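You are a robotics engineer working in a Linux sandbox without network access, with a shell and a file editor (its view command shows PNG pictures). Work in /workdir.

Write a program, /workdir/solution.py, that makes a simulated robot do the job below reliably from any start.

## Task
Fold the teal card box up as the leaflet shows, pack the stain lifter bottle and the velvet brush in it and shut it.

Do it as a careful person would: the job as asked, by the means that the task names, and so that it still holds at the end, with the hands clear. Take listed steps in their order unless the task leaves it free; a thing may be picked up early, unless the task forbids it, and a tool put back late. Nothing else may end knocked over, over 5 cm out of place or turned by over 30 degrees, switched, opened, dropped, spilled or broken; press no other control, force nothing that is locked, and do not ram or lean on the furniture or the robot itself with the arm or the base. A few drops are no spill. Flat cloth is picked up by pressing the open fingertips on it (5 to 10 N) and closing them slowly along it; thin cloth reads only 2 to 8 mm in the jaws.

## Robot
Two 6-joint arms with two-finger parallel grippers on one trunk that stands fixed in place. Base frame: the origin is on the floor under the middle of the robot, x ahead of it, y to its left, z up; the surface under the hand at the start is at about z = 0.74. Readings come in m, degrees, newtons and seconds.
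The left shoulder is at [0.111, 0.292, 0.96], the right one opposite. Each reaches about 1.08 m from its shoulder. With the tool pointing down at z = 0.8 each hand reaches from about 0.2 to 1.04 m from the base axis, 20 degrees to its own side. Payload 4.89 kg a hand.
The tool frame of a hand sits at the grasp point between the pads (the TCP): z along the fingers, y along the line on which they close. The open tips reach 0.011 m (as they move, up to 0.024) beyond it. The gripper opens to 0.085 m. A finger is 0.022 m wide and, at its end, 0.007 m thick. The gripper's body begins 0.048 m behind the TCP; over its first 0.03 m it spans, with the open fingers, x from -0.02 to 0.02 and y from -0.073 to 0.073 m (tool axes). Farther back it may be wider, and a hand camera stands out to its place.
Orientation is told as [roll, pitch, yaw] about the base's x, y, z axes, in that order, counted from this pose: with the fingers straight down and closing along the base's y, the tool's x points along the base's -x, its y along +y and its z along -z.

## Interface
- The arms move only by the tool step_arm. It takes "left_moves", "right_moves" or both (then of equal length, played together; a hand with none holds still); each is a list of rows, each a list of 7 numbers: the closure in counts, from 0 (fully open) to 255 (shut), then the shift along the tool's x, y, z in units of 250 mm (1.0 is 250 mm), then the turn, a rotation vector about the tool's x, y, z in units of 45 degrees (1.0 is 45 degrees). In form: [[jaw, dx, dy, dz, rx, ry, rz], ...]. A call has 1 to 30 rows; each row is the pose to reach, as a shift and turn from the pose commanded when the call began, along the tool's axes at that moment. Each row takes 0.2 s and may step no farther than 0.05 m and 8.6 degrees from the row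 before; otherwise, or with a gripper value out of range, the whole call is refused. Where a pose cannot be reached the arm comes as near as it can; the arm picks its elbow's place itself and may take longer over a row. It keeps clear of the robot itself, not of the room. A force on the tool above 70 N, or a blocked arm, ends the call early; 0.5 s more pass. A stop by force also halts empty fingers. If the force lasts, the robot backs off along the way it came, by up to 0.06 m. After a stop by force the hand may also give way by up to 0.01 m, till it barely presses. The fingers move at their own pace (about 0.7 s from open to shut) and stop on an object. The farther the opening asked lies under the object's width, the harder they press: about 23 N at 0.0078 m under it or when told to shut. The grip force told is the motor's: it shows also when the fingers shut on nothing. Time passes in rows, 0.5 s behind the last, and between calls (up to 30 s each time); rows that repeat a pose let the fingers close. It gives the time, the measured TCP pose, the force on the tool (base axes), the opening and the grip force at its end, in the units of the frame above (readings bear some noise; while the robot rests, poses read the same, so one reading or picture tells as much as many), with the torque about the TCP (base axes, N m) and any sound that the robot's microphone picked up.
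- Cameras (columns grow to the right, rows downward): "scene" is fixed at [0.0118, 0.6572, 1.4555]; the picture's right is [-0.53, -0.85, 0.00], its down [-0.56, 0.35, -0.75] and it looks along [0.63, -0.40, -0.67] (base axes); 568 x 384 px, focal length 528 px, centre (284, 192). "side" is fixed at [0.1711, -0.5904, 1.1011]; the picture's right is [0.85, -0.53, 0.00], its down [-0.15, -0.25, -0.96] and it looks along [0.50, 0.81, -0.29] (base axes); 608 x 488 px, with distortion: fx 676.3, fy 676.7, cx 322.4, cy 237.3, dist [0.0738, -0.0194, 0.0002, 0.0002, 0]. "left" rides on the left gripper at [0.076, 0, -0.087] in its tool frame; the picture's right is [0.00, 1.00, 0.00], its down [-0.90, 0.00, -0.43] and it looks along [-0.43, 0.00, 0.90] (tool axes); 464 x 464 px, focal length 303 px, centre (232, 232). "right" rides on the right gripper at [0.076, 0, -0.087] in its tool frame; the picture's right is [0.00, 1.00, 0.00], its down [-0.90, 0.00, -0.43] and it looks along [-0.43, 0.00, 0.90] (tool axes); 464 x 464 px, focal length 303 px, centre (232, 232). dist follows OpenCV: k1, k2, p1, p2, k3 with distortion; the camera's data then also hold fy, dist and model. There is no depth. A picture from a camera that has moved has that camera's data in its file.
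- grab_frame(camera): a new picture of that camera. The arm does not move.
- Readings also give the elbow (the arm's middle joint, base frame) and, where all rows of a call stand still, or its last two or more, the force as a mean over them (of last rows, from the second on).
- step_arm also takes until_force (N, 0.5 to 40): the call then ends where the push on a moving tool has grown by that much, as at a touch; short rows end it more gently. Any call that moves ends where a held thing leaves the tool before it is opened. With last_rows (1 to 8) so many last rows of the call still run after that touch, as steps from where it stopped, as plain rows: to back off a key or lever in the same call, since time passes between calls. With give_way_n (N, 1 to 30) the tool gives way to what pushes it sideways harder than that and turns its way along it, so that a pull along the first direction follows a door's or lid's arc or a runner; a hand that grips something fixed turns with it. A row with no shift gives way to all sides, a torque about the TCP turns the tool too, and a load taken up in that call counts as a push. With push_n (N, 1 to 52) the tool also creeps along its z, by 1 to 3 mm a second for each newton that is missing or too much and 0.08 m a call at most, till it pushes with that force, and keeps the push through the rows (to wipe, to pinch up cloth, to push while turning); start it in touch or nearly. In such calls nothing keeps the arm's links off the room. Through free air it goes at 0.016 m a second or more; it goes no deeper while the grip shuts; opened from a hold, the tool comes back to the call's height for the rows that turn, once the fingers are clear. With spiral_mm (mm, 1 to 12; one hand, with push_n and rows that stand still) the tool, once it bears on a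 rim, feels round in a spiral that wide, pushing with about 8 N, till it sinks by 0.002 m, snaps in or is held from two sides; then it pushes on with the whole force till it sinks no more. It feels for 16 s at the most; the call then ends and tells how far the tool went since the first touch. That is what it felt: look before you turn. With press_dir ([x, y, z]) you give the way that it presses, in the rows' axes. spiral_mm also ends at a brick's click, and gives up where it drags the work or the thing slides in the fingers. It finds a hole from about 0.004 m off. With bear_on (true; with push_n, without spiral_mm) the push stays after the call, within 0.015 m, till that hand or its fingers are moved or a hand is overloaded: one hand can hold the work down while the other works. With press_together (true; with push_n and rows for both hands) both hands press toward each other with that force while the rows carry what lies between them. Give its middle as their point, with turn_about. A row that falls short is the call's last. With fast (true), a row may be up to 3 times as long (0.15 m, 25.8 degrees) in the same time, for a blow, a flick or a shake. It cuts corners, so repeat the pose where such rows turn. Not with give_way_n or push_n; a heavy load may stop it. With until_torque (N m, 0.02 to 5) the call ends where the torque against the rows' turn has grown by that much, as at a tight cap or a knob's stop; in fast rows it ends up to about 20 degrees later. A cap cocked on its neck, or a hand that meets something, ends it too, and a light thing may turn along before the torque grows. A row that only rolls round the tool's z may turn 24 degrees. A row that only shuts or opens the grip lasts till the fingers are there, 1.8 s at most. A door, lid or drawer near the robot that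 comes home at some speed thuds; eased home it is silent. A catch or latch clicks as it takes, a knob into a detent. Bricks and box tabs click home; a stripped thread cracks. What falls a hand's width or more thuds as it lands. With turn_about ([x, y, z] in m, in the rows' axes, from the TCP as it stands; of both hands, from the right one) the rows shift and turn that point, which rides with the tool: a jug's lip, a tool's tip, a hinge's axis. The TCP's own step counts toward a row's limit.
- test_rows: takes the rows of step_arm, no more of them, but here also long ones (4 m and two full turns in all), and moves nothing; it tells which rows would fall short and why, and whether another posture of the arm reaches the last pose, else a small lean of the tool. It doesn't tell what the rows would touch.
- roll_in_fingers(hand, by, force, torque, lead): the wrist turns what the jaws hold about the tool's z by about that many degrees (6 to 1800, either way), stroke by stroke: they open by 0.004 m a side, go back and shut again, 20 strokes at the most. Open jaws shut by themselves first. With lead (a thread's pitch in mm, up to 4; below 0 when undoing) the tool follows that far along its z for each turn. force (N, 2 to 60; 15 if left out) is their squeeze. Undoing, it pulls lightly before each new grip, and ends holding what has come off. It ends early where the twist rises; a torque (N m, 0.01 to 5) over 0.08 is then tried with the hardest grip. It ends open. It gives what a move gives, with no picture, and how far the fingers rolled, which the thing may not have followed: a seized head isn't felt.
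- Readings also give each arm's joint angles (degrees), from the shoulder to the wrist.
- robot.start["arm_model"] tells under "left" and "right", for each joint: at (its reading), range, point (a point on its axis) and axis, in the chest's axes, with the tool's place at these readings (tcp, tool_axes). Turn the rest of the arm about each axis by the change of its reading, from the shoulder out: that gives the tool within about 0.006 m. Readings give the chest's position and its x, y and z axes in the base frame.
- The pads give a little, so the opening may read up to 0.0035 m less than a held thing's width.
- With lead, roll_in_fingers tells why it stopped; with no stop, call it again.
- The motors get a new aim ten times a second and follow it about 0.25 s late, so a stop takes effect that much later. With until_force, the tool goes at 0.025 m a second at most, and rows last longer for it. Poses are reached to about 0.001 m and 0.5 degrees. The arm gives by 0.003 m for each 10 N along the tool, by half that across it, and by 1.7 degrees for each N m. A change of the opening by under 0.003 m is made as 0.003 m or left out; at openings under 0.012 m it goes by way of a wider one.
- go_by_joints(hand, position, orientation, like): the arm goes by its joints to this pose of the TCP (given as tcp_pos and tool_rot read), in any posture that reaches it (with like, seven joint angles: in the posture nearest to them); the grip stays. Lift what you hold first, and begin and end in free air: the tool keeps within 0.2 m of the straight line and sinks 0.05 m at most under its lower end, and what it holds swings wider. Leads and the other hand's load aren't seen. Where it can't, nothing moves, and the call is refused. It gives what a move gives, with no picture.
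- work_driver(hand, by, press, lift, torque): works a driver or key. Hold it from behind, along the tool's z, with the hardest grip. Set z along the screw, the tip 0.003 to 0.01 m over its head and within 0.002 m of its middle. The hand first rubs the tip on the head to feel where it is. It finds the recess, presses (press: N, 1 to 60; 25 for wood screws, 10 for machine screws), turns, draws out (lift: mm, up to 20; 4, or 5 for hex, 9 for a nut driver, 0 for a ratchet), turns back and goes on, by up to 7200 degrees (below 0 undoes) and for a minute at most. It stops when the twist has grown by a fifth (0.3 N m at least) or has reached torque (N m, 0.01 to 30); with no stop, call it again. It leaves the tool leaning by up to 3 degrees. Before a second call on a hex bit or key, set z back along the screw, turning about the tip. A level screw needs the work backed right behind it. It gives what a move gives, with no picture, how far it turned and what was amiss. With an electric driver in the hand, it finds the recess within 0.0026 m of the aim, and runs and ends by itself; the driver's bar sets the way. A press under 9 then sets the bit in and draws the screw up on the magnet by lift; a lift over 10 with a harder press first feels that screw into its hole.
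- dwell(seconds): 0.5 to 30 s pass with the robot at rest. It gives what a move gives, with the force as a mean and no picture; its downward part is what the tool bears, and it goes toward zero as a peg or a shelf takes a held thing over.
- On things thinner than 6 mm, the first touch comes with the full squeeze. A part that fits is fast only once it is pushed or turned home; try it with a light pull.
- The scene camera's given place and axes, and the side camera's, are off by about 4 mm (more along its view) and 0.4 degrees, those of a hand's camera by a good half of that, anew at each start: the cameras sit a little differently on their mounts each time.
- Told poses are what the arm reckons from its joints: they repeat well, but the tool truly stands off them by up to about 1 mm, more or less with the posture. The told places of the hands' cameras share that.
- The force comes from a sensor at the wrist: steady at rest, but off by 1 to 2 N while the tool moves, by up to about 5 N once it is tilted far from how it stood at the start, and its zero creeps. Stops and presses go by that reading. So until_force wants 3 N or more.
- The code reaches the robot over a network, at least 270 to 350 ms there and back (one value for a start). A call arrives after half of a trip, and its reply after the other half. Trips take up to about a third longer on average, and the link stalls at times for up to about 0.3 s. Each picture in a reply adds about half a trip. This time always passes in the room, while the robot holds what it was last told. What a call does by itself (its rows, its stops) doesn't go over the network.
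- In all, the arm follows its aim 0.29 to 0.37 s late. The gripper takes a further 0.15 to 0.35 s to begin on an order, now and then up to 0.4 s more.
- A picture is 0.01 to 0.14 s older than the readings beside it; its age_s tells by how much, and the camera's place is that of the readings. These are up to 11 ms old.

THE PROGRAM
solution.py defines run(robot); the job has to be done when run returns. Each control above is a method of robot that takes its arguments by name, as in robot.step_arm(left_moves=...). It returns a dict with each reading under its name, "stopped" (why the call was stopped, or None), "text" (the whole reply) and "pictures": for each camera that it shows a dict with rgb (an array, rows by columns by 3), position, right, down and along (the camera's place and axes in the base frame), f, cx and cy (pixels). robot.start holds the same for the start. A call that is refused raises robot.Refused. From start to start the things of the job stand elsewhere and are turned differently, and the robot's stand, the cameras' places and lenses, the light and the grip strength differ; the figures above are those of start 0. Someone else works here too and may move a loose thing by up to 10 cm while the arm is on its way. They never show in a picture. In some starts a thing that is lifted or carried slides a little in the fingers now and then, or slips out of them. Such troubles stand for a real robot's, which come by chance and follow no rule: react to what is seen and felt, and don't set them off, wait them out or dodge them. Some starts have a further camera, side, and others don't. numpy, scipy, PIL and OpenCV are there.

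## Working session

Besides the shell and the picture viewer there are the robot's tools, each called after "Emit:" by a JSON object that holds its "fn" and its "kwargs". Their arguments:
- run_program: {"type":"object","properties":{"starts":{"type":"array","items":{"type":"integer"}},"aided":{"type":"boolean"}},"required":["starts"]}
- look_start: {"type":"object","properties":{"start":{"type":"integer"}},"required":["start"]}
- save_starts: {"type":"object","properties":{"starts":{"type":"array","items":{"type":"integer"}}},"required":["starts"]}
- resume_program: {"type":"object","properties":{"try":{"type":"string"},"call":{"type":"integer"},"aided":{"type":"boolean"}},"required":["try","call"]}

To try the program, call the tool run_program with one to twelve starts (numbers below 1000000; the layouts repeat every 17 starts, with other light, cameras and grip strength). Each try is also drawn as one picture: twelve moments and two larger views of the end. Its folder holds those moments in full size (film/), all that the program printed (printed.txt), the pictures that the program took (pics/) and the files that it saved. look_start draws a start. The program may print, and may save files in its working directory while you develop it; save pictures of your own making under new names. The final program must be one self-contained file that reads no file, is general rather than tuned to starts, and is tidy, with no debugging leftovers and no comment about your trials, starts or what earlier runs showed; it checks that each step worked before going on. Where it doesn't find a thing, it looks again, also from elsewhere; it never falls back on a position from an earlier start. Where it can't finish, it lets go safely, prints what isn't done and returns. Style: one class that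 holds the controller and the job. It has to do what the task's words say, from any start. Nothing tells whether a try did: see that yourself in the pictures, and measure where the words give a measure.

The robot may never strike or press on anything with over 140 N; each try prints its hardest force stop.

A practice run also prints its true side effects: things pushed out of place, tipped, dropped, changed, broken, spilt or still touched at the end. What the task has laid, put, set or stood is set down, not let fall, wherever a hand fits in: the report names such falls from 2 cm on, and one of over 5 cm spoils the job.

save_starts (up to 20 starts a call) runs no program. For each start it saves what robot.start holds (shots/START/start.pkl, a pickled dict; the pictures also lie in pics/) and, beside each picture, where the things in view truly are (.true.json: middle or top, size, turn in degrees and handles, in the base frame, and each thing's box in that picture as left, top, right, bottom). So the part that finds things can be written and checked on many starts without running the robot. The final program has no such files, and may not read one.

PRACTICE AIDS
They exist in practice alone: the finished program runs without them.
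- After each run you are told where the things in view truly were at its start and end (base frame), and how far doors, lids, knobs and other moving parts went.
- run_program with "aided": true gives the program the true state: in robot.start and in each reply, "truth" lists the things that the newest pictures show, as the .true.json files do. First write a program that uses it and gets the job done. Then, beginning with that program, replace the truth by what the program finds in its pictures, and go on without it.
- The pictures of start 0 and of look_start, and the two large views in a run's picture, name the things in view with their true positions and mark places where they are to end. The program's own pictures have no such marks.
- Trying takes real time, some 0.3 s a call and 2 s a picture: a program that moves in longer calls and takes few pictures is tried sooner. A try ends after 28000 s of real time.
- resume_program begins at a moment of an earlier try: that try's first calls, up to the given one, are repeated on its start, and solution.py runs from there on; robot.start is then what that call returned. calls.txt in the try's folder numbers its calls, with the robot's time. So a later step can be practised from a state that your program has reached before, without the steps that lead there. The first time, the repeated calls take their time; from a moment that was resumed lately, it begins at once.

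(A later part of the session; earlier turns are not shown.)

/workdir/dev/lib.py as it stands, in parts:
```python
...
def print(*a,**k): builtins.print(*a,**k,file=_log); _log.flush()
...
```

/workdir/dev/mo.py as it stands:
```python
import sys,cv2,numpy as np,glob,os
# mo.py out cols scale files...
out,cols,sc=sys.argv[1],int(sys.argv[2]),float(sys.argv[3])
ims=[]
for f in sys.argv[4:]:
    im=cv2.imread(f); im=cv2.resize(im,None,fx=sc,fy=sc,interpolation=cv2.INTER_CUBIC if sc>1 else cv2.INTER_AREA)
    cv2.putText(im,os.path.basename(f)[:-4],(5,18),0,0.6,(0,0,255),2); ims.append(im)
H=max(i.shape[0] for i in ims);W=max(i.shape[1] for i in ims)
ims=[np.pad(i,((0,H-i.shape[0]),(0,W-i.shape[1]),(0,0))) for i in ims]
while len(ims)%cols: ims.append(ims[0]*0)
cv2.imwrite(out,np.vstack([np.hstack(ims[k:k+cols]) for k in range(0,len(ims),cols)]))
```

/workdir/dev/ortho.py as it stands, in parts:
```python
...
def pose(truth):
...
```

View /workdir/dev/a.png

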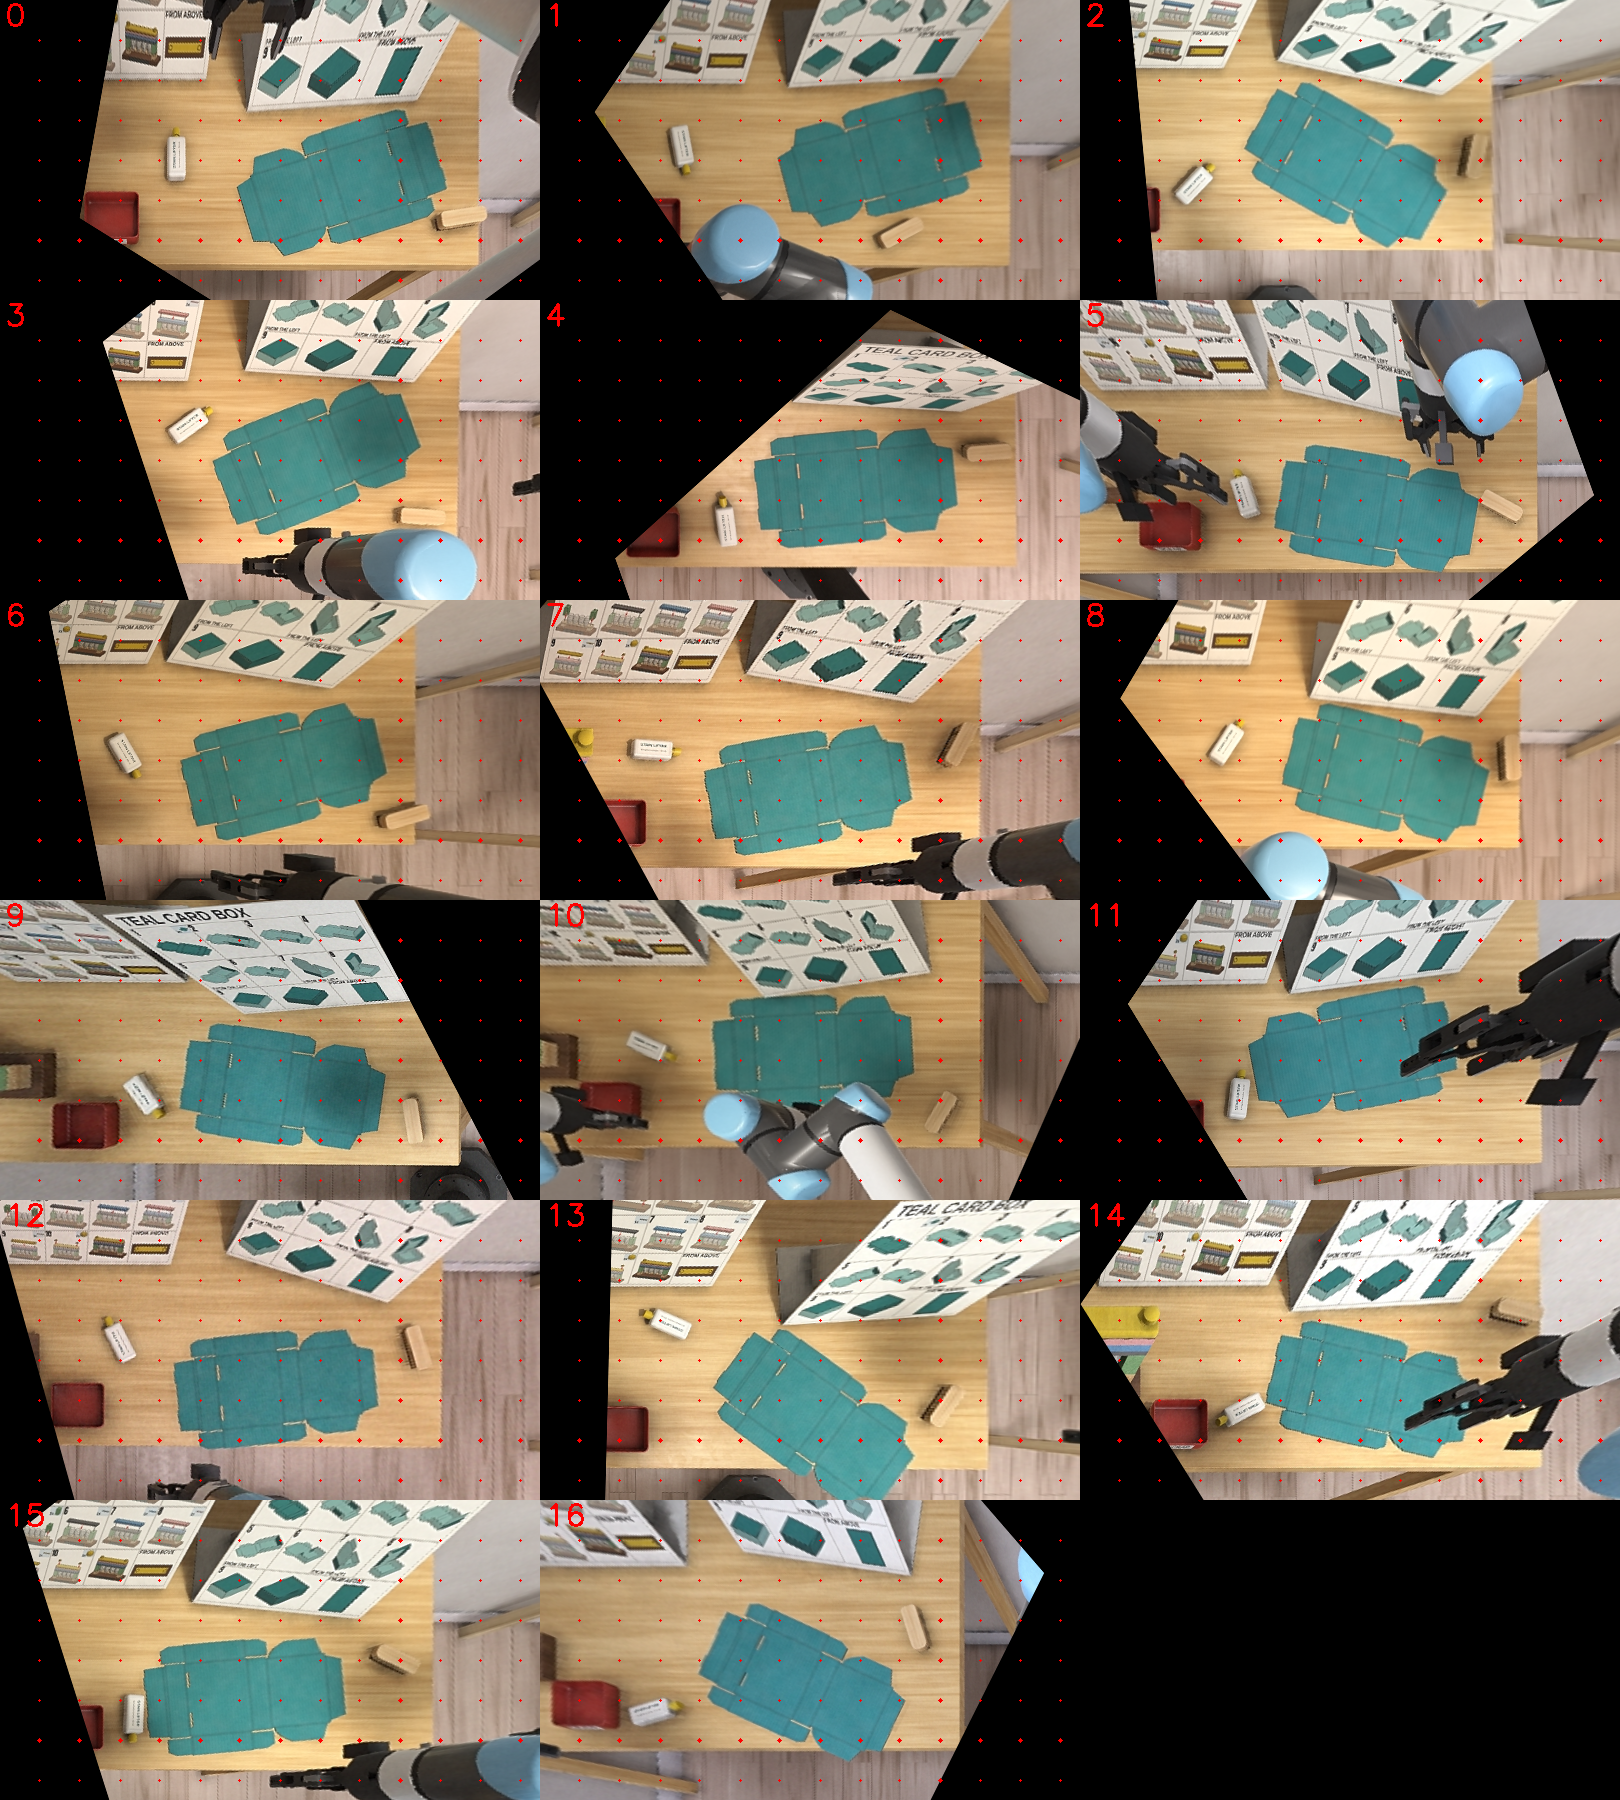

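```bash
cd /workdir; python3 - <<'E'
import pickle,numpy as np
for i in range(17):
    s=pickle.load(open(f'shots/{i}/start.pkl','rb'))
    print(i,*[(np.round(s[h+'_tcp_pos'],2).tolist(),np.round(s[h+'_tool_rot']).tolist()) for h in('left','right')],round(s['pictures']['left']['f'],1),round(s['pictures']['right']['f'],1),s['pictures']['left']['rgb'].shape,'dist' in s['pictures']['left'])
E
python3 dev/mo.py dev/a.png 4 0.9 shots/{3,9,13,16}/pics/*right.png shots/{3,9,13,16}/pics/*left.png
```

```text
0 ([0.6, 0.49, 1.02], [0.0, 0.0, -0.0]) ([0.55, -0.1, 1.07], [0.0, 0.0, 0.0]) 302.9 302.9 (464, 464, 3) False
1 ([0.32, 0.71, 0.99], [0.0, 0.0, 0.0]) ([0.64, -0.09, 1.01], [0.0, 0.0, 0.0]) 302.9 302.9 (464, 464, 3) False
2 ([0.38, 0.52, 1.03], [0.0, -0.0, -0.0]) ([0.56, 0.02, 1.01], [-0.0, -0.0, 0.0]) 302.9 302.9 (464, 464, 3) False
3 ([0.43, 0.44, 1.03], [0.0, 0.0, 0.0]) ([0.56, 0.01, 1.06], [0.0, -0.0, 0.0]) 302.9 302.9 (464, 464, 3) False
4 ([0.43, 0.49, 1.0], [-0.0, -0.0, 0.0]) ([0.56, -0.04, 1.08], [0.0, -0.0, -0.0]) 302.9 302.9 (464, 464, 3) False
5 ([0.47, 0.49, 1.0], [-0.0, 0.0, -0.0]) ([0.56, 0.03, 0.99], [0.0, -0.0, 0.0]) 302.9 302.9 (464, 464, 3) False
6 ([0.46, 0.6, 0.98], [0.0, -0.0, 0.0]) ([0.56, 0.01, 1.02], [0.0, -0.0, 0.0]) 302.9 302.9 (464, 464, 3) False
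7 ([0.36, 0.48, 1.02], [-0.0, -0.0, 0.0]) ([0.56, 0.01, 1.03], [0.0, -0.0, 0.0]) 302.9 302.9 (464, 464, 3) False
8 ([0.3, 0.73, 0.99], [0.0, 0.0, 0.0]) ([0.56, 0.01, 1.07], [0.0, 0.0, 0.0]) 302.9 302.9 (464, 464, 3) False
9 ([0.43, 0.6, 0.98], [0.0, 0.0, 0.0]) ([0.47, 0.09, 1.0], [-0.0, 0.0, 0.0]) 302.9 302.9 (464, 464, 3) False
10 ([0.5, 0.56, 0.99], [0.0, -0.0, 0.0]) ([0.47, 0.09, 1.02], [0.0, 0.0, 0.0]) 302.9 302.9 (464, 464, 3) False
11 ([0.51, 0.46, 1.06], [-0.0, 0.0, 0.0]) ([0.56, -0.03, 1.05], [0.0, -0.0, 0.0]) 302.9 302.9 (464, 464, 3) False
12 ([0.43, 0.64, 1.05], [0.0, 0.0, 0.0]) ([0.45, -0.43, 1.01], [0.0, 0.0, 0.0]) 302.9 302.9 (464, 464, 3) False
13 ([0.42, 0.61, 1.01], [0.0, -0.0, 0.0]) ([0.55, 0.08, 1.0], [0.0, -0.0, 0.0]) 302.9 302.9 (464, 464, 3) False
14 ([0.39, 0.46, 1.03], [0.0, -0.0, 0.0]) ([0.56, -0.03, 1.05], [-0.0, 0.0, 0.0]) 302.9 302.9 (464, 464, 3) False
15 ([0.39, 0.52, 1.04], [0.0, 0.0, 0.0]) ([0.47, 0.03, 1.0], [0.0, 0.0, 0.0]) 302.9 302.9 (464, 464, 3) False
16 ([0.38, 0.56, 1.04], [0.0, -0.0, 0.0]) ([0.44, -0.43, 1.06], [0.0, 0.0, 0.0]) 302.9 302.9 (464, 464, 3) False
```

View /workdir/dev/a.png

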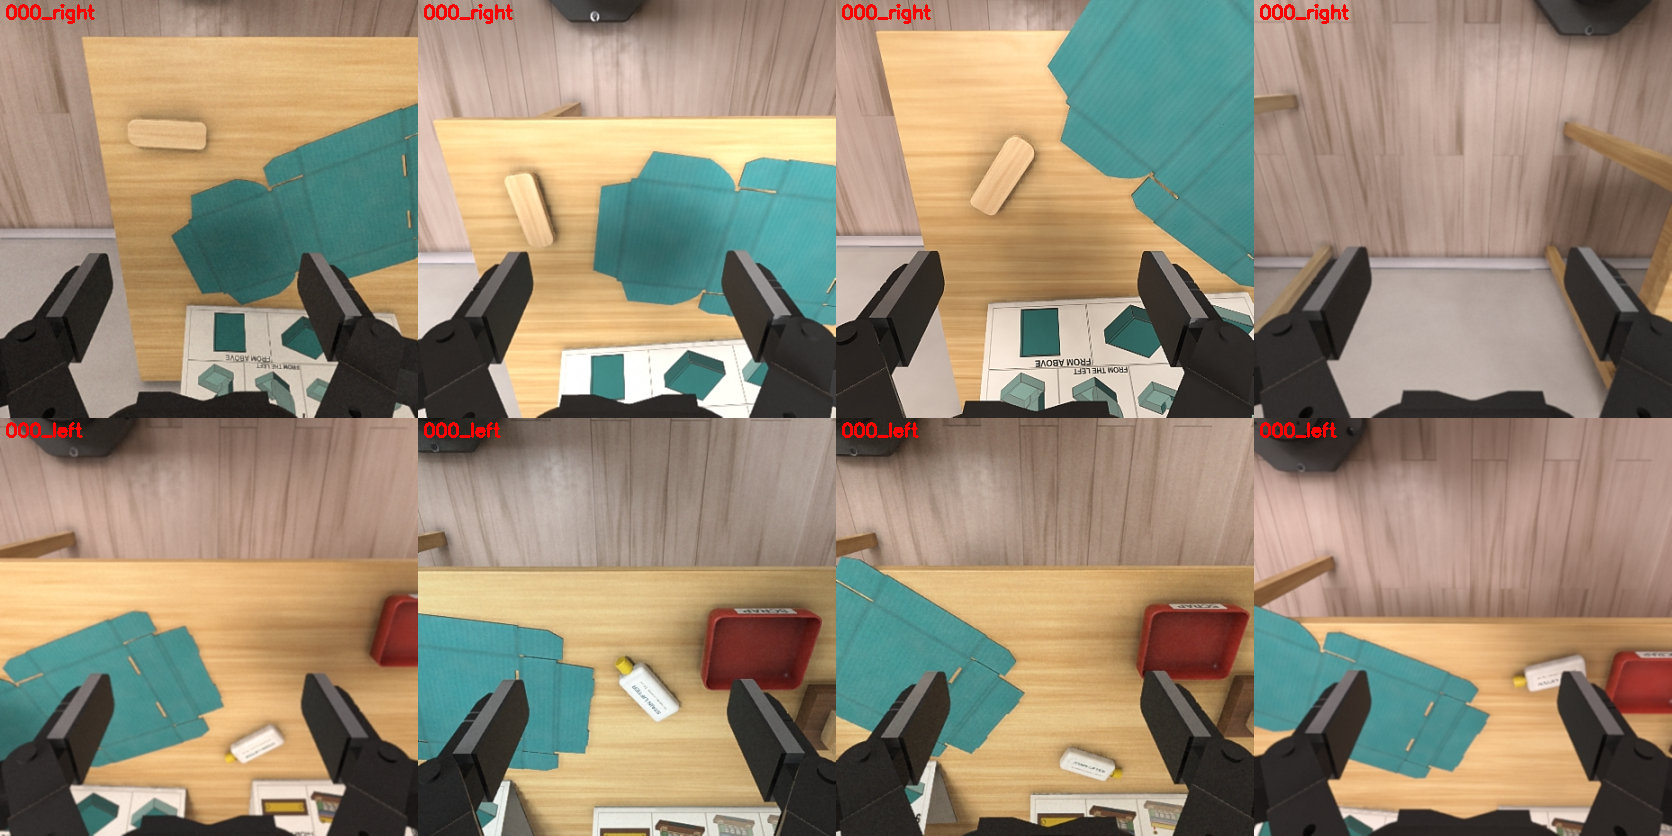

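```bash
mkdir -p /workdir/src; cd /workdir; cat > src/0_head.py <<'E'
"""Fold a roll-end card box, pack a bottle and a brush in it and shut it.

Lengths are in mm, angles in degrees and forces in N. The box frame has its origin on the table under the
middle of the box's floor, y toward the lid and x away from the robot (the blank is symmetric in x).
"""
import re

import cv2
import numpy as np
from scipy.spatial.transform import Rotation

HANDS = ("left", "right")
X, Y, Z = np.eye(3)


def vec(*parts):
    return np.array(parts, float)


def sin(angle):
    return np.sin(np.radians(angle))


def cos(angle):
    return np.cos(np.radians(angle))


def turn(axis, angle):
    """Rotation matrix about a unit axis."""
    cross = np.cross(np.eye(3), axis)
    return np.eye(3) + sin(angle) * cross + (1 - cos(angle)) * cross @ cross


def tool(yaw=0.0, lean=0.0):
    """Tool axes. Yaw 0 has the camera toward -x, 90 toward -y; a positive lean tips the wrist toward +y."""
    return turn(X, -lean) @ turn(Z, yaw) @ np.diag([-1.0, 1.0, -1.0])


def tip(x=0.0, y=0.0, gap=9.7):
    """A point on the end of the fingers in tool axes; they reach farther as they close."""
    return vec(x, y, np.sqrt(57.5 ** 2 - (gap / 2 - 5.6) ** 2) - 33)


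E
cat > src/2_motion.py <<'E'
    # ------------------------------------------------------------------ arms

    def measured(self, hand):
        roll_pitch_yaw = Rotation.from_euler("xyz", self.reply[hand + "_tool_rot"], degrees=True)
        return 1000 * vec(*self.reply[hand + "_tcp_pos"]), roll_pitch_yaw.as_matrix() @ tool()

    def force(self, hand):
        return vec(*self.reply[hand + "_force"])

    def gap(self, hand):
        return 1000 * self.reply[hand + "_finger_gap"]

    @staticmethod
    def split(axes):
        """Tool axes as a lean (rotation vector) and a yaw; blending these keeps the wrist within its range."""
        hinge = np.cross(-Z, axes[:, 2])
        lean = hinge / np.sinc(np.arccos(np.clip(-axes[2, 2], -1, 1)) / np.pi)
        upright = Rotation.from_rotvec(-lean).as_matrix() @ axes
        return np.r_[np.degrees(lean), np.degrees(np.arctan2(-upright[1, 0], -upright[0, 0]))]

    def steps(self, start, poses, pace):
        """Poses on straight lines from start through the given ones, at most pace mm and 8 degrees apart."""
        out = []
        for end in poses:
            a, b = self.split(start[1]), self.split(end[1])
            swing = np.linalg.norm(b[:3] - a[:3]) + abs(b[3] - a[3])
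            count = int(max(1, np.ceil(np.linalg.norm(end[0] - start[0]) / pace), np.ceil(swing / 8)))
            for share in np.arange(1, count + 1) / count:
                mix = a + share * (b - a)
                axes = Rotation.from_rotvec(mix[:3], degrees=True).as_matrix() @ tool(mix[3])
                out.append((start[0] + share * (end[0] - start[0]), axes))
            start = end
        return out

    def play(self, tracks, pace=42, wait=0, free=False, **options):
        """Move one or both hands through poses in the base frame; returns why it stopped early, if it did.

        wait adds seconds at the last pose. free says that the hands end in the air, where the measured
        pose tells what was commanded.
        """
        rows = {hand: self.steps(self.aim[hand], poses, pace) for hand, poses in tracks.items()}
        count = max(map(len, rows.values())) + int(round(wait / 0.2))
        rows = {hand: poses + poses[-1:] * (count - len(poses)) for hand, poses in rows.items()}
        for first in range(0, count, 30):
            moves = {}
            for hand, poses in rows.items():
                place, axes = self.aim[hand]
                closure = float(np.clip(255 * (1 - self.opening[hand] / 85.3), 0, 255))
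                moves[hand + "_moves"] = [
                    [closure, *(axes.T @ (p - place) / 250).tolist(),
                     *(Rotation.from_matrix(axes.T @ r).as_rotvec(degrees=True) / 45).tolist()]
                    for p, r in poses[first:first + 30]]
                self.aim[hand] = poses[first:first + 30][-1]
            self.reply = self.robot.step_arm(**moves, **options)
            self.heard += str(self.reply.get("heard") or "")
            short = re.search(r".*out of reach.*", self.reply["text"])
            if self.reply["stopped"] or short:
                for hand in HANDS if self.reply["stopped"] else rows:
                    self.aim[hand] = self.measured(hand)
                if short:
                    raise RuntimeError(short.group(0))
                return self.reply["stopped"]
        if free:
            for hand in rows:
                self.aim[hand] = self.measured(hand)
        return None

    def frame(self, state=None):
        """Origin and axes of the box frame; they are mirrored where that makes x point away from the robot."""
        state = state or self.state
        return vec(state["x"], state["y"], state["z"]), turn(Z, state["yaw"]) @ np.diag([self.mirror, 1, 1])

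    def poses(self, hand, points, axes, point=tip(), state=None):
        """TCP poses that put a point of the tool on places in the box frame; axes is one or one for each."""
        origin, basis = self.frame(state)
        each = axes if isinstance(axes, list) else [axes] * len(points)
        return [(origin + Z * self.rise[hand] + basis @ (vec(*p) - r @ point), basis @ r @ np.diag([1, self.mirror, 1]))
                for p, r in zip(points, each)]

    def go(self, hand, points, axes, point=tip(), **options):
        return self.play({hand: self.poses(hand, points, axes, point)}, **options)

    def where(self, hand, point=tip()):
        """Where a point of the tool is, in the box frame."""
        origin, basis = self.frame()
        place, axes = self.measured(hand)
        return basis.T @ (place + axes @ (point * [1, self.mirror, 1]) - origin) - Z * self.rise[hand]

E
cat > dev/s1.py <<'E'
import pickle
class J:
E
cat src/0_head.py dev/s1.py src/2_motion.py > solution.py; cat >> solution.py <<'E'
def run(robot):
    c=J(); c.robot=robot; c.reply=robot.start; c.heard=''; c.aim={h:c.measured(h) for h in HANDS}; c.opening={h:85.3 for h in HANDS}
    D=[]
    def snap(h):
        r=robot.grab_frame(camera=h); D.append((h,r['pictures'][h],r['truth'],c.measured(h)))
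    c.play({'left':[(vec(550,580,1060),tool())],'right':[(vec(550,20,1060),tool())]},free=True); snap('left'); snap('right')
    T={t['name']:t for d in D for t in d[2]}; b=T['teal card box']; m=vec(*b['centre'])*1000+turn(Z,b['yaw'])@vec(0,65,0)
    x=min(m[0],640)
    c.play({'right':[(vec(500,-250,1060),tool())]},free=True)
    for yaw,dy in ((-90,-20),(90,100)):
        c.play({'left':[(vec(x,m[1]+dy+60,960),tool(yaw))]},free=True); snap('left')
    c.play({'left':[(vec(500,680,1060),tool())]},free=True)
    for yaw,dy in ((90,20),(-90,-100)):
        c.play({'right':[(vec(x,min(m[1]+dy-60,230),960),tool(yaw))]},free=True); snap('right')
    pickle.dump(D,open('views.pkl','wb'))
E
```

```text
(no output)
```

Emit:
{"fn": "run_program", "kwargs": {"starts": [0,2,9,13], "aided": true}}

```text
start 0: the program ran to its end; ended at 34 s after 13 calls; force stops 0; side effects: none; picture: runs/036_start0/film.png
truly, at the start (base frame, m): teal card box middle [0.65, 0.086, 0.741], turned 17.0 degrees; stain lifter bottle middle [0.695, 0.559, 0.75], turned 1.0 degrees; teal card box inside top [0.65, 0.088, 0.743], turned 17.0 degrees; velvet brush middle [0.54, -0.133, 0.751], turned -81.0 degrees; teal card box lid flap middle [0.564, 0.368, 0.741], turned to 0.0 degrees (shut 90.0, open 0.0); teal card box left front ear middle [0.571, -0.048, 0.741], turned to -0.0 degrees (shut 90.0, open 0.0); teal card box right lid wing middle [0.691, 0.312, 0.741], turned to 0.0 degrees (shut 90.0, open 0.0); teal card box lid middle [0.591, 0.278, 0.741], turned to 0.0 degrees (shut 90.0, open 0.0); scrap tray middle [0.535, 0.715, 0.755], turned -90.0 degrees; teal card box inner wall middle [0.696, -0.065, 0.741], turned to 0.0 degrees (shut 90.0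, open 0.0); teal card box wall top middle [0.689, -0.039, 0.741], turned to -0.0 degrees (shut 90.0, open 0.0); teal card box left side middle [0.54, 0.052, 0.741], turned to 0.0 degrees (shut 90.0, open 0.0); teal card box front wall middle [0.681, -0.013, 0.741], turned to -0.0 degrees (shut 90.0, open 0.0); screw button middle [0.655, 0.857, 0.935], turned -90.0 degrees; teal card box left lid wing middle [0.49, 0.25, 0.741], turned to 0.0 degrees (shut 90.0, open 0.0); teal card box right back ear middle [0.731, 0.218, 0.741], turned to 0.0 degrees (shut 90.0, open 0.0)
truly, at the end (base frame, m): teal card box middle [0.65, 0.086, 0.741], turned 17.0 degrees; stain lifter bottle middle [0.695, 0.559, 0.75], turned 1.0 degrees; teal card box inside top [0.65, 0.088, 0.743], turned 17.0 degrees; velvet brush middle [0.54, -0.133, 0.751], turned -81.0 degrees; teal card box front wall middle [0.681, -0.013, 0.741], turned to -0.0 degrees (shut 90.0, open 0.0); teal card box wall top middle [0.689, -0.039, 0.741], turned to -0.0 degrees (shut 90.0, open 0.0); teal card box left front ear middle [0.571, -0.048, 0.741], turned to -0.0 degrees (shut 90.0, open 0.0); teal card box inner wall middle [0.696, -0.065, 0.741], turned to 0.0 degrees (shut 90.0, open 0.0); teal card box left side middle [0.54, 0.052, 0.741], turned to 0.0 degrees (shut 90.0, open 0.0); screw button middle [0.655, 0.857, 0.935], turned -90.0 degrees; teal card box right front ear middle [0.791, 0.019, 0.741], turned to -0.0 degrees (shut 90.0, open 0.0); teal card box right side middle [0.761, 0.12, 0.741], turned to 0.0 degrees (shut 90.0, open 0.0); teal card box back wall middle [0.62, 0.185, 0.741], turned to -0.0 degrees (shut 90.0, open 0.0); teal card box left back ear middle [0.51,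 0.15, 0.741], turned to 0.0 degrees (shut 90.0, open 0.0); scrap tray middle [0.535, 0.715, 0.755], turned -90.0 degrees; edge foam block middle [0.655, 0.857, 0.832], turned -90.0 degrees
truly, parts that move: teal card box lid flap turns from 90 (shut) to 0 (open) degrees: 0 at the start, 0 to 0 on the way, 0 at the end; teal card box left front ear turns from 90 (shut) to 0 (open) degrees: -0 at the start, -0 to -0 on the way, -0 at the end; teal card box right lid wing turns from 90 (shut) to 0 (open) degrees: 0 at the start, 0 to 0 on the way, 0 at the end; teal card box lid turns from 90 (shut) to 0 (open) degrees: 0 at the start, 0 to 0 on the way, 0 at the end; teal card box inner wall turns from 90 (shut) to 0 (open) degrees: 0 at the start, 0 to 0 on the way, 0 at the end; teal card box wall top turns from 90 (shut) to 0 (open) degrees: -0 at the start, -0 to -0 on the way, -0 at the end; teal card box left side turns from 90 (shut) to 0 (open) degrees: 0 at the start, 0 to 0 on the way, 0 at the end; teal card box front wall turns from 90 (shut) to 0 (open) degrees: -0 at the start, -0 to -0 on the way, -0 at the end

start 2: the program ran to its end; ended at 30 s after 13 calls; force stops 0; side effects: none; picture: runs/036_start2/film.png
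truly, at the start (base frame, m): teal card box middle [0.725, 0.383, 0.741], turned 151.0 degrees; stain lifter bottle middle [0.653, 0.707, 0.75], turned -44.0 degrees; teal card box inside top [0.724, 0.382, 0.743], turned 151.0 degrees; velvet brush middle [0.716, 0.023, 0.751], turned 168.0 degrees; teal card box lid flap middle [0.581, 0.126, 0.741], turned to 0.0 degrees (shut 90.0, open 0.0); teal card box lid middle [0.627, 0.208, 0.741], turned to 0.0 degrees (shut 90.0, open 0.0); teal card box left lid wing middle [0.717, 0.153, 0.741], turned to 0.0 degrees (shut 90.0, open 0.0); teal card box right lid wing middle [0.533, 0.256, 0.741], turned to 0.0 degrees (shut 90.0, open 0.0); teal card box right back ear middle [0.574, 0.35, 0.741], turned to 0.0 degrees (shut 90.0, open 0.0); teal card box right side middle [0.624, 0.44, 0.741], turned to 0.0 degrees (shut 90.0, open 0.0); teal card box back wall middle [0.674, 0.293, 0.741], turned to -0.0 degrees (shut 90.0, open 0.0); teal card box left back ear middle [0.775, 0.237, 0.741], turned to 0.0 degrees (shut 90.0, open 0.0); teal card box right front ear middle [0.676, 0.531, 0.741], turned to -0.0 degrees (shut 90.0, open 0.0)
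truly, at the end (base frame, m): teal card box middle [0.725, 0.383, 0.741], turned 151.0 degrees; stain lifter bottle middle [0.653, 0.707, 0.75], turned -44.0 degrees; teal card box inside top [0.724, 0.382, 0.743], turned 151.0 degrees; velvet brush middle [0.716, 0.023, 0.751], turned 168.0 degrees; teal card box lid middle [0.627, 0.208, 0.741], turned to 0.0 degrees (shut 90.0, open 0.0); teal card box lid flap middle [0.581, 0.126, 0.741], turned to 0.0 degrees (shut 90.0, open 0.0); teal card box left lid wing middle [0.717, 0.153, 0.741], turned to 0.0 degrees (shut 90.0, open 0.0); teal card box back wall middle [0.674, 0.293, 0.741], turned to -0.0 degrees (shut 90.0, open 0.0); teal card box right lid wing middle [0.533, 0.256, 0.741], turned to 0.0 degrees (shut 90.0, open 0.0); teal card box left back ear middle [0.775, 0.237, 0.741], turned to 0.0 degrees (shut 90.0, open 0.0); teal card box right back ear middle [0.574, 0.35, 0.741], turned to 0.0 degrees (shut 90.0, open 0.0); teal card box left side middle [0.826, 0.327, 0.741], turned to 0.0 degrees (shut 90.0, open 0.0); teal card box right side middle [0.624, 0.44, 0.741], turned to 0.0 degrees (shut 90.0, open 0.0); scrap tray middle [0.585, 0.865, 0.755], turned -90.0 degrees; teal card box right front ear middle [0.676, 0.531, 0.741], turned to -0.0 degrees (shut 90.0, open 0.0); teal card box front wall middle [0.775, 0.473, 0.741], turned to -0.0 degrees (shut 90.0, open 0.0)
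truly, parts that move: teal card box lid flap turns from 90 (shut) to 0 (open) degrees: 0 at the start, 0 to 0 on the way, 0 at the end; teal card box lid turns from 90 (shut) to 0 (open) degrees: 0 at the start, 0 to 0 on the way, 0 at the end; teal card box left lid wing turns from 90 (shut) to 0 (open) degrees: 0 at the start, 0 to 0 on the way, 0 at the end; teal card box right lid wing turns from 90 (shut) to 0 (open) degrees: 0 at the start, 0 to 0 on the way, 0 at the end; teal card box right back ear turns from 90 (shut) to 0 (open) degrees: 0 at the start, 0 to 0 on the way, 0 at the end; teal card box right side turns from 90 (shut) to 0 (open) degrees: 0 at the start, 0 to 0 on the way, 0 at the end; teal card box back wall turns from 90 (shut) to 0 (open) degrees: -0 at the start, -0 to -0 on the way, -0 at the end; teal card box left back ear turns from 90 (shut) to 0 (open) degrees: 0 at the start, 0 to 0 on the way, 0 at the end

start 9: the program ran to its end; ended at 32 s after 13 calls; force stops 0; side effects: none; picture: runs/036_start9/film.png
truly, at the start (base frame, m): teal card box middle [0.634, 0.361, 0.741], turned 172.0 degrees; stain lifter bottle middle [0.601, 0.624, 0.75], turned -142.0 degrees; teal card box inside top [0.634, 0.359, 0.743], turned 172.0 degrees; velvet brush middle [0.552, -0.036, 0.751], turned 10.0 degrees; teal card box right lid wing middle [0.502, 0.172, 0.741], turned to 0.0 degrees (shut 90.0, open 0.0); teal card box right front ear middle [0.534, 0.48, 0.741], turned to -0.0 degrees (shut 90.0, open 0.0); teal card box lid flap middle [0.595, 0.069, 0.741], turned to 0.0 degrees (shut 90.0, open 0.0); teal card box lid middle [0.607, 0.161, 0.741], turned to 0.0 degrees (shut 90.0, open 0.0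); scrap tray middle [0.535, 0.765, 0.755], turned -90.0 degrees; teal card box right back ear middle [0.506, 0.274, 0.741], turned to 0.0 degrees (shut 90.0, open 0.0); teal card box right side middle [0.52, 0.376, 0.741], turned to 0.0 degrees (shut 90.0, open 0.0); teal card box inner wall middle [0.655, 0.517, 0.741], turned to 0.0 degrees (shut 90.0, open 0.0); teal card box back wall middle [0.62, 0.258, 0.741], turned to -0.0 degrees (shut 90.0, open 0.0); teal card box wall top middle [0.652, 0.49, 0.741], turned to -0.0 degrees (shut 90.0, open 0.0); teal card box front wall middle [0.648, 0.463, 0.741], turned to -0.0 degrees (shut 90.0, open 0.0); teal card box left lid wing middle [0.711, 0.144, 0.741], turned to 0.0 degrees (shut 90.0, open 0.0)
truly, at the end (base frame, m): teal card box middle [0.634, 0.361, 0.741], turned 172.0 degrees; stain lifter bottle middle [0.601, 0.624, 0.75], turned -142.0 degrees; teal card box inside top [0.634, 0.359, 0.743], turned 172.0 degrees; velvet brush middle [0.552, -0.036, 0.751], turned 10.0 degrees; teal card box lid middle [0.607, 0.161, 0.741], turned to 0.0 degrees (shut 90.0, open 0.0); teal card box lid flap middle [0.595, 0.069, 0.741], turned to 0.0 degrees (shut 90.0, open 0.0); teal card box left lid wing middle [0.711, 0.144, 0.741], turned to 0.0 degrees (shut 90.0, open 0.0); teal card box back wall middle [0.62, 0.258, 0.741], turned to -0.0 degrees (shut 90.0, open 0.0); teal card box right lid wing middle [0.502, 0.172, 0.741], turned to 0.0 degrees (shut 90.0, open 0.0); teal card box left back ear middle [0.735, 0.243, 0.741], turned to 0.0 degrees (shut 90.0, open 0.0); teal card box right back ear middle [0.506, 0.274, 0.741], turned to 0.0 degrees (shut 90.0, open 0.0); screw button middle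 [0.655, 0.907, 0.935], turned -90.0 degrees; teal card box left side middle [0.749, 0.345, 0.741], turned to 0.0 degrees (shut 90.0, open 0.0); box leaflet middle [0.924, 0.189, 0.873], turned -85.0 degrees; scrap tray middle [0.535, 0.765, 0.755], turned -90.0 degrees; teal card box right side middle [0.52, 0.376, 0.741], turned to 0.0 degrees (shut 90.0, open 0.0)
truly, parts that move: teal card box right lid wing turns from 90 (shut) to 0 (open) degrees: 0 at the start, 0 to 0 on the way, 0 at the end; teal card box right front ear turns from 90 (shut) to 0 (open) degrees: -0 at the start, -0 to -0 on the way, -0 at the end; teal card box lid flap turns from 90 (shut) to 0 (open) degrees: 0 at the start, 0 to 0 on the way, 0 at the end; teal card box lid turns from 90 (shut) to 0 (open) degrees: 0 at the start, 0 to 0 on the way, 0 at the end; teal card box right back ear turns from 90 (shut) to 0 (open) degrees: 0 at the start, 0 to 0 on the way, 0 at the end; teal card box right side turns from 90 (shut) to 0 (open) degrees: 0 at the start, 0 to 0 on the way, 0 at the end; teal card box inner wall turns from 90 (shut) to 0 (open) degrees: 0 at the start, 0 to 0 on the way, 0 at the end; teal card box back wall turns from 90 (shut) to 0 (open) degrees: -0 at the start, -0 to -0 on the way, -0 at the end

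start 13: the program ran to its end; ended at 31 s after 13 calls; force stops 0; side effects: none; picture: runs/036_start13/film.png
truly, at the start (base frame, m): teal card box middle [0.598, 0.384, 0.741], turned 144.0 degrees; stain lifter bottle middle [0.796, 0.701, 0.75], turned 66.0 degrees; teal card box inside top [0.597, 0.383, 0.743], turned 144.0 degrees; velvet brush middle [0.593, 0.033, 0.751], turned 146.0 degrees; teal card box left lid wing middle [0.562, 0.157, 0.741], turned to 0.0 degrees (shut 90.0, open 0.0); teal card box lid flap middle [0.424, 0.147, 0.741], turned to 0.0 degrees (shut 90.0, open 0.0); teal card box lid middle [0.479, 0.222, 0.741], turned to -0.0 degrees (shut 90.0, open 0.0); teal card box left back ear middle [0.631, 0.233, 0.741], turned to 0.0 degrees (shut 90.0, open 0.0); teal card box right front ear middle [0.567, 0.537, 0.741], turned to -0.0 degrees (shut 90.0, open 0.0); teal card box right side middle [0.505, 0.453, 0.741], turned to 0.0 degrees (shut 90.0, open 0.0); teal card box back wall middle [0.537, 0.301, 0.741], turned to -0.0 degrees (shut 90.0, open 0.0); scrap tray middle [0.535, 0.815, 0.755], turned -90.0 degrees; teal card box right back ear middle [0.445, 0.37, 0.741], turned to 0.0 degrees (shut 90.0, open 0.0); teal card box right lid wing middle [0.393, 0.282, 0.741], turned to 0.0 degrees (shut 90.0, open 0.0); teal card box left side middle [0.692, 0.316, 0.741], turned to -0.0 degrees (shut 90.0, open 0.0); teal card box front wall middle [0.66, 0.468, 0.741], turned to -0.0 degrees (shut 90.0, open 0.0)
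truly, at the end (base frame, m): teal card box middle [0.598, 0.384, 0.741], turned 144.0 degrees; stain lifter bottle middle [0.796, 0.701, 0.75], turned 66.0 degrees; teal card box inside top [0.597, 0.383, 0.743], turned 144.0 degrees; velvet brush middle [0.593, 0.033, 0.751], turned 146.0 degrees; teal card box left lid wing middle [0.562, 0.157, 0.741], turned to 0.0 degrees (shut 90.0, open 0.0); teal card box left back ear middle [0.631, 0.233, 0.741], turned to 0.0 degrees (shut 90.0, open 0.0); teal card box lid middle [0.479, 0.222, 0.741], turned to -0.0 degrees (shut 90.0, open 0.0); teal card box back wall middle [0.537, 0.301, 0.741], turned to -0.0 degrees (shut 90.0, open 0.0); teal card box lid flap middle [0.424, 0.147, 0.741], turned to 0.0 degrees (shut 90.0, open 0.0); teal card box left side middle [0.692, 0.316, 0.741], turned to -0.0 degrees (shut 90.0, open 0.0); teal card box right lid wing middle [0.393, 0.282, 0.741], turned to 0.0 degrees (shut 90.0, open 0.0); teal card box right back ear middle [0.445, 0.37, 0.741], turned to 0.0 degrees (shut 90.0, open 0.0); scrap tray middle [0.535, 0.815, 0.755], turned -90.0 degrees; teal card box right front ear middle [0.567, 0.537, 0.741], turned to -0.0 degrees (shut 90.0, open 0.0); teal card box right side middle [0.505, 0.453, 0.741], turned to 0.0 degrees (shut 90.0, open 0.0); box leaflet middle [0.9, 0.208, 0.873], turned -87.0 degrees
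truly, parts that move: teal card box left lid wing turns from 90 (shut) to 0 (open) degrees: 0 at the start, 0 to 0 on the way, 0 at the end; teal card box lid flap turns from 90 (shut) to 0 (open) degrees: 0 at the start, 0 to 0 on the way, 0 at the end; teal card box lid turns from 90 (shut) to 0 (open) degrees: -0 at the start, -0 to -0 on the way, -0 at the end; teal card box left back ear turns from 90 (shut) to 0 (open) degrees: 0 at the start, 0 to 0 on the way, 0 at the end; teal card box right front ear turns from 90 (shut) to 0 (open) degrees: -0 at the start, -0 to -0 on the way, -0 at the end; teal card box right side turns from 90 (shut) to 0 (open) degrees: 0 at the start, 0 to 0 on the way, 0 at the end; teal card box back wall turns from 90 (shut) to 0 (open) degrees: -0 at the start, -0 to -0 on the way, -0 at the end; teal card box right back ear turns from 90 (shut) to 0 (open) degrees: 0 at the start, 0 to 0 on the way, 0 at the end
```

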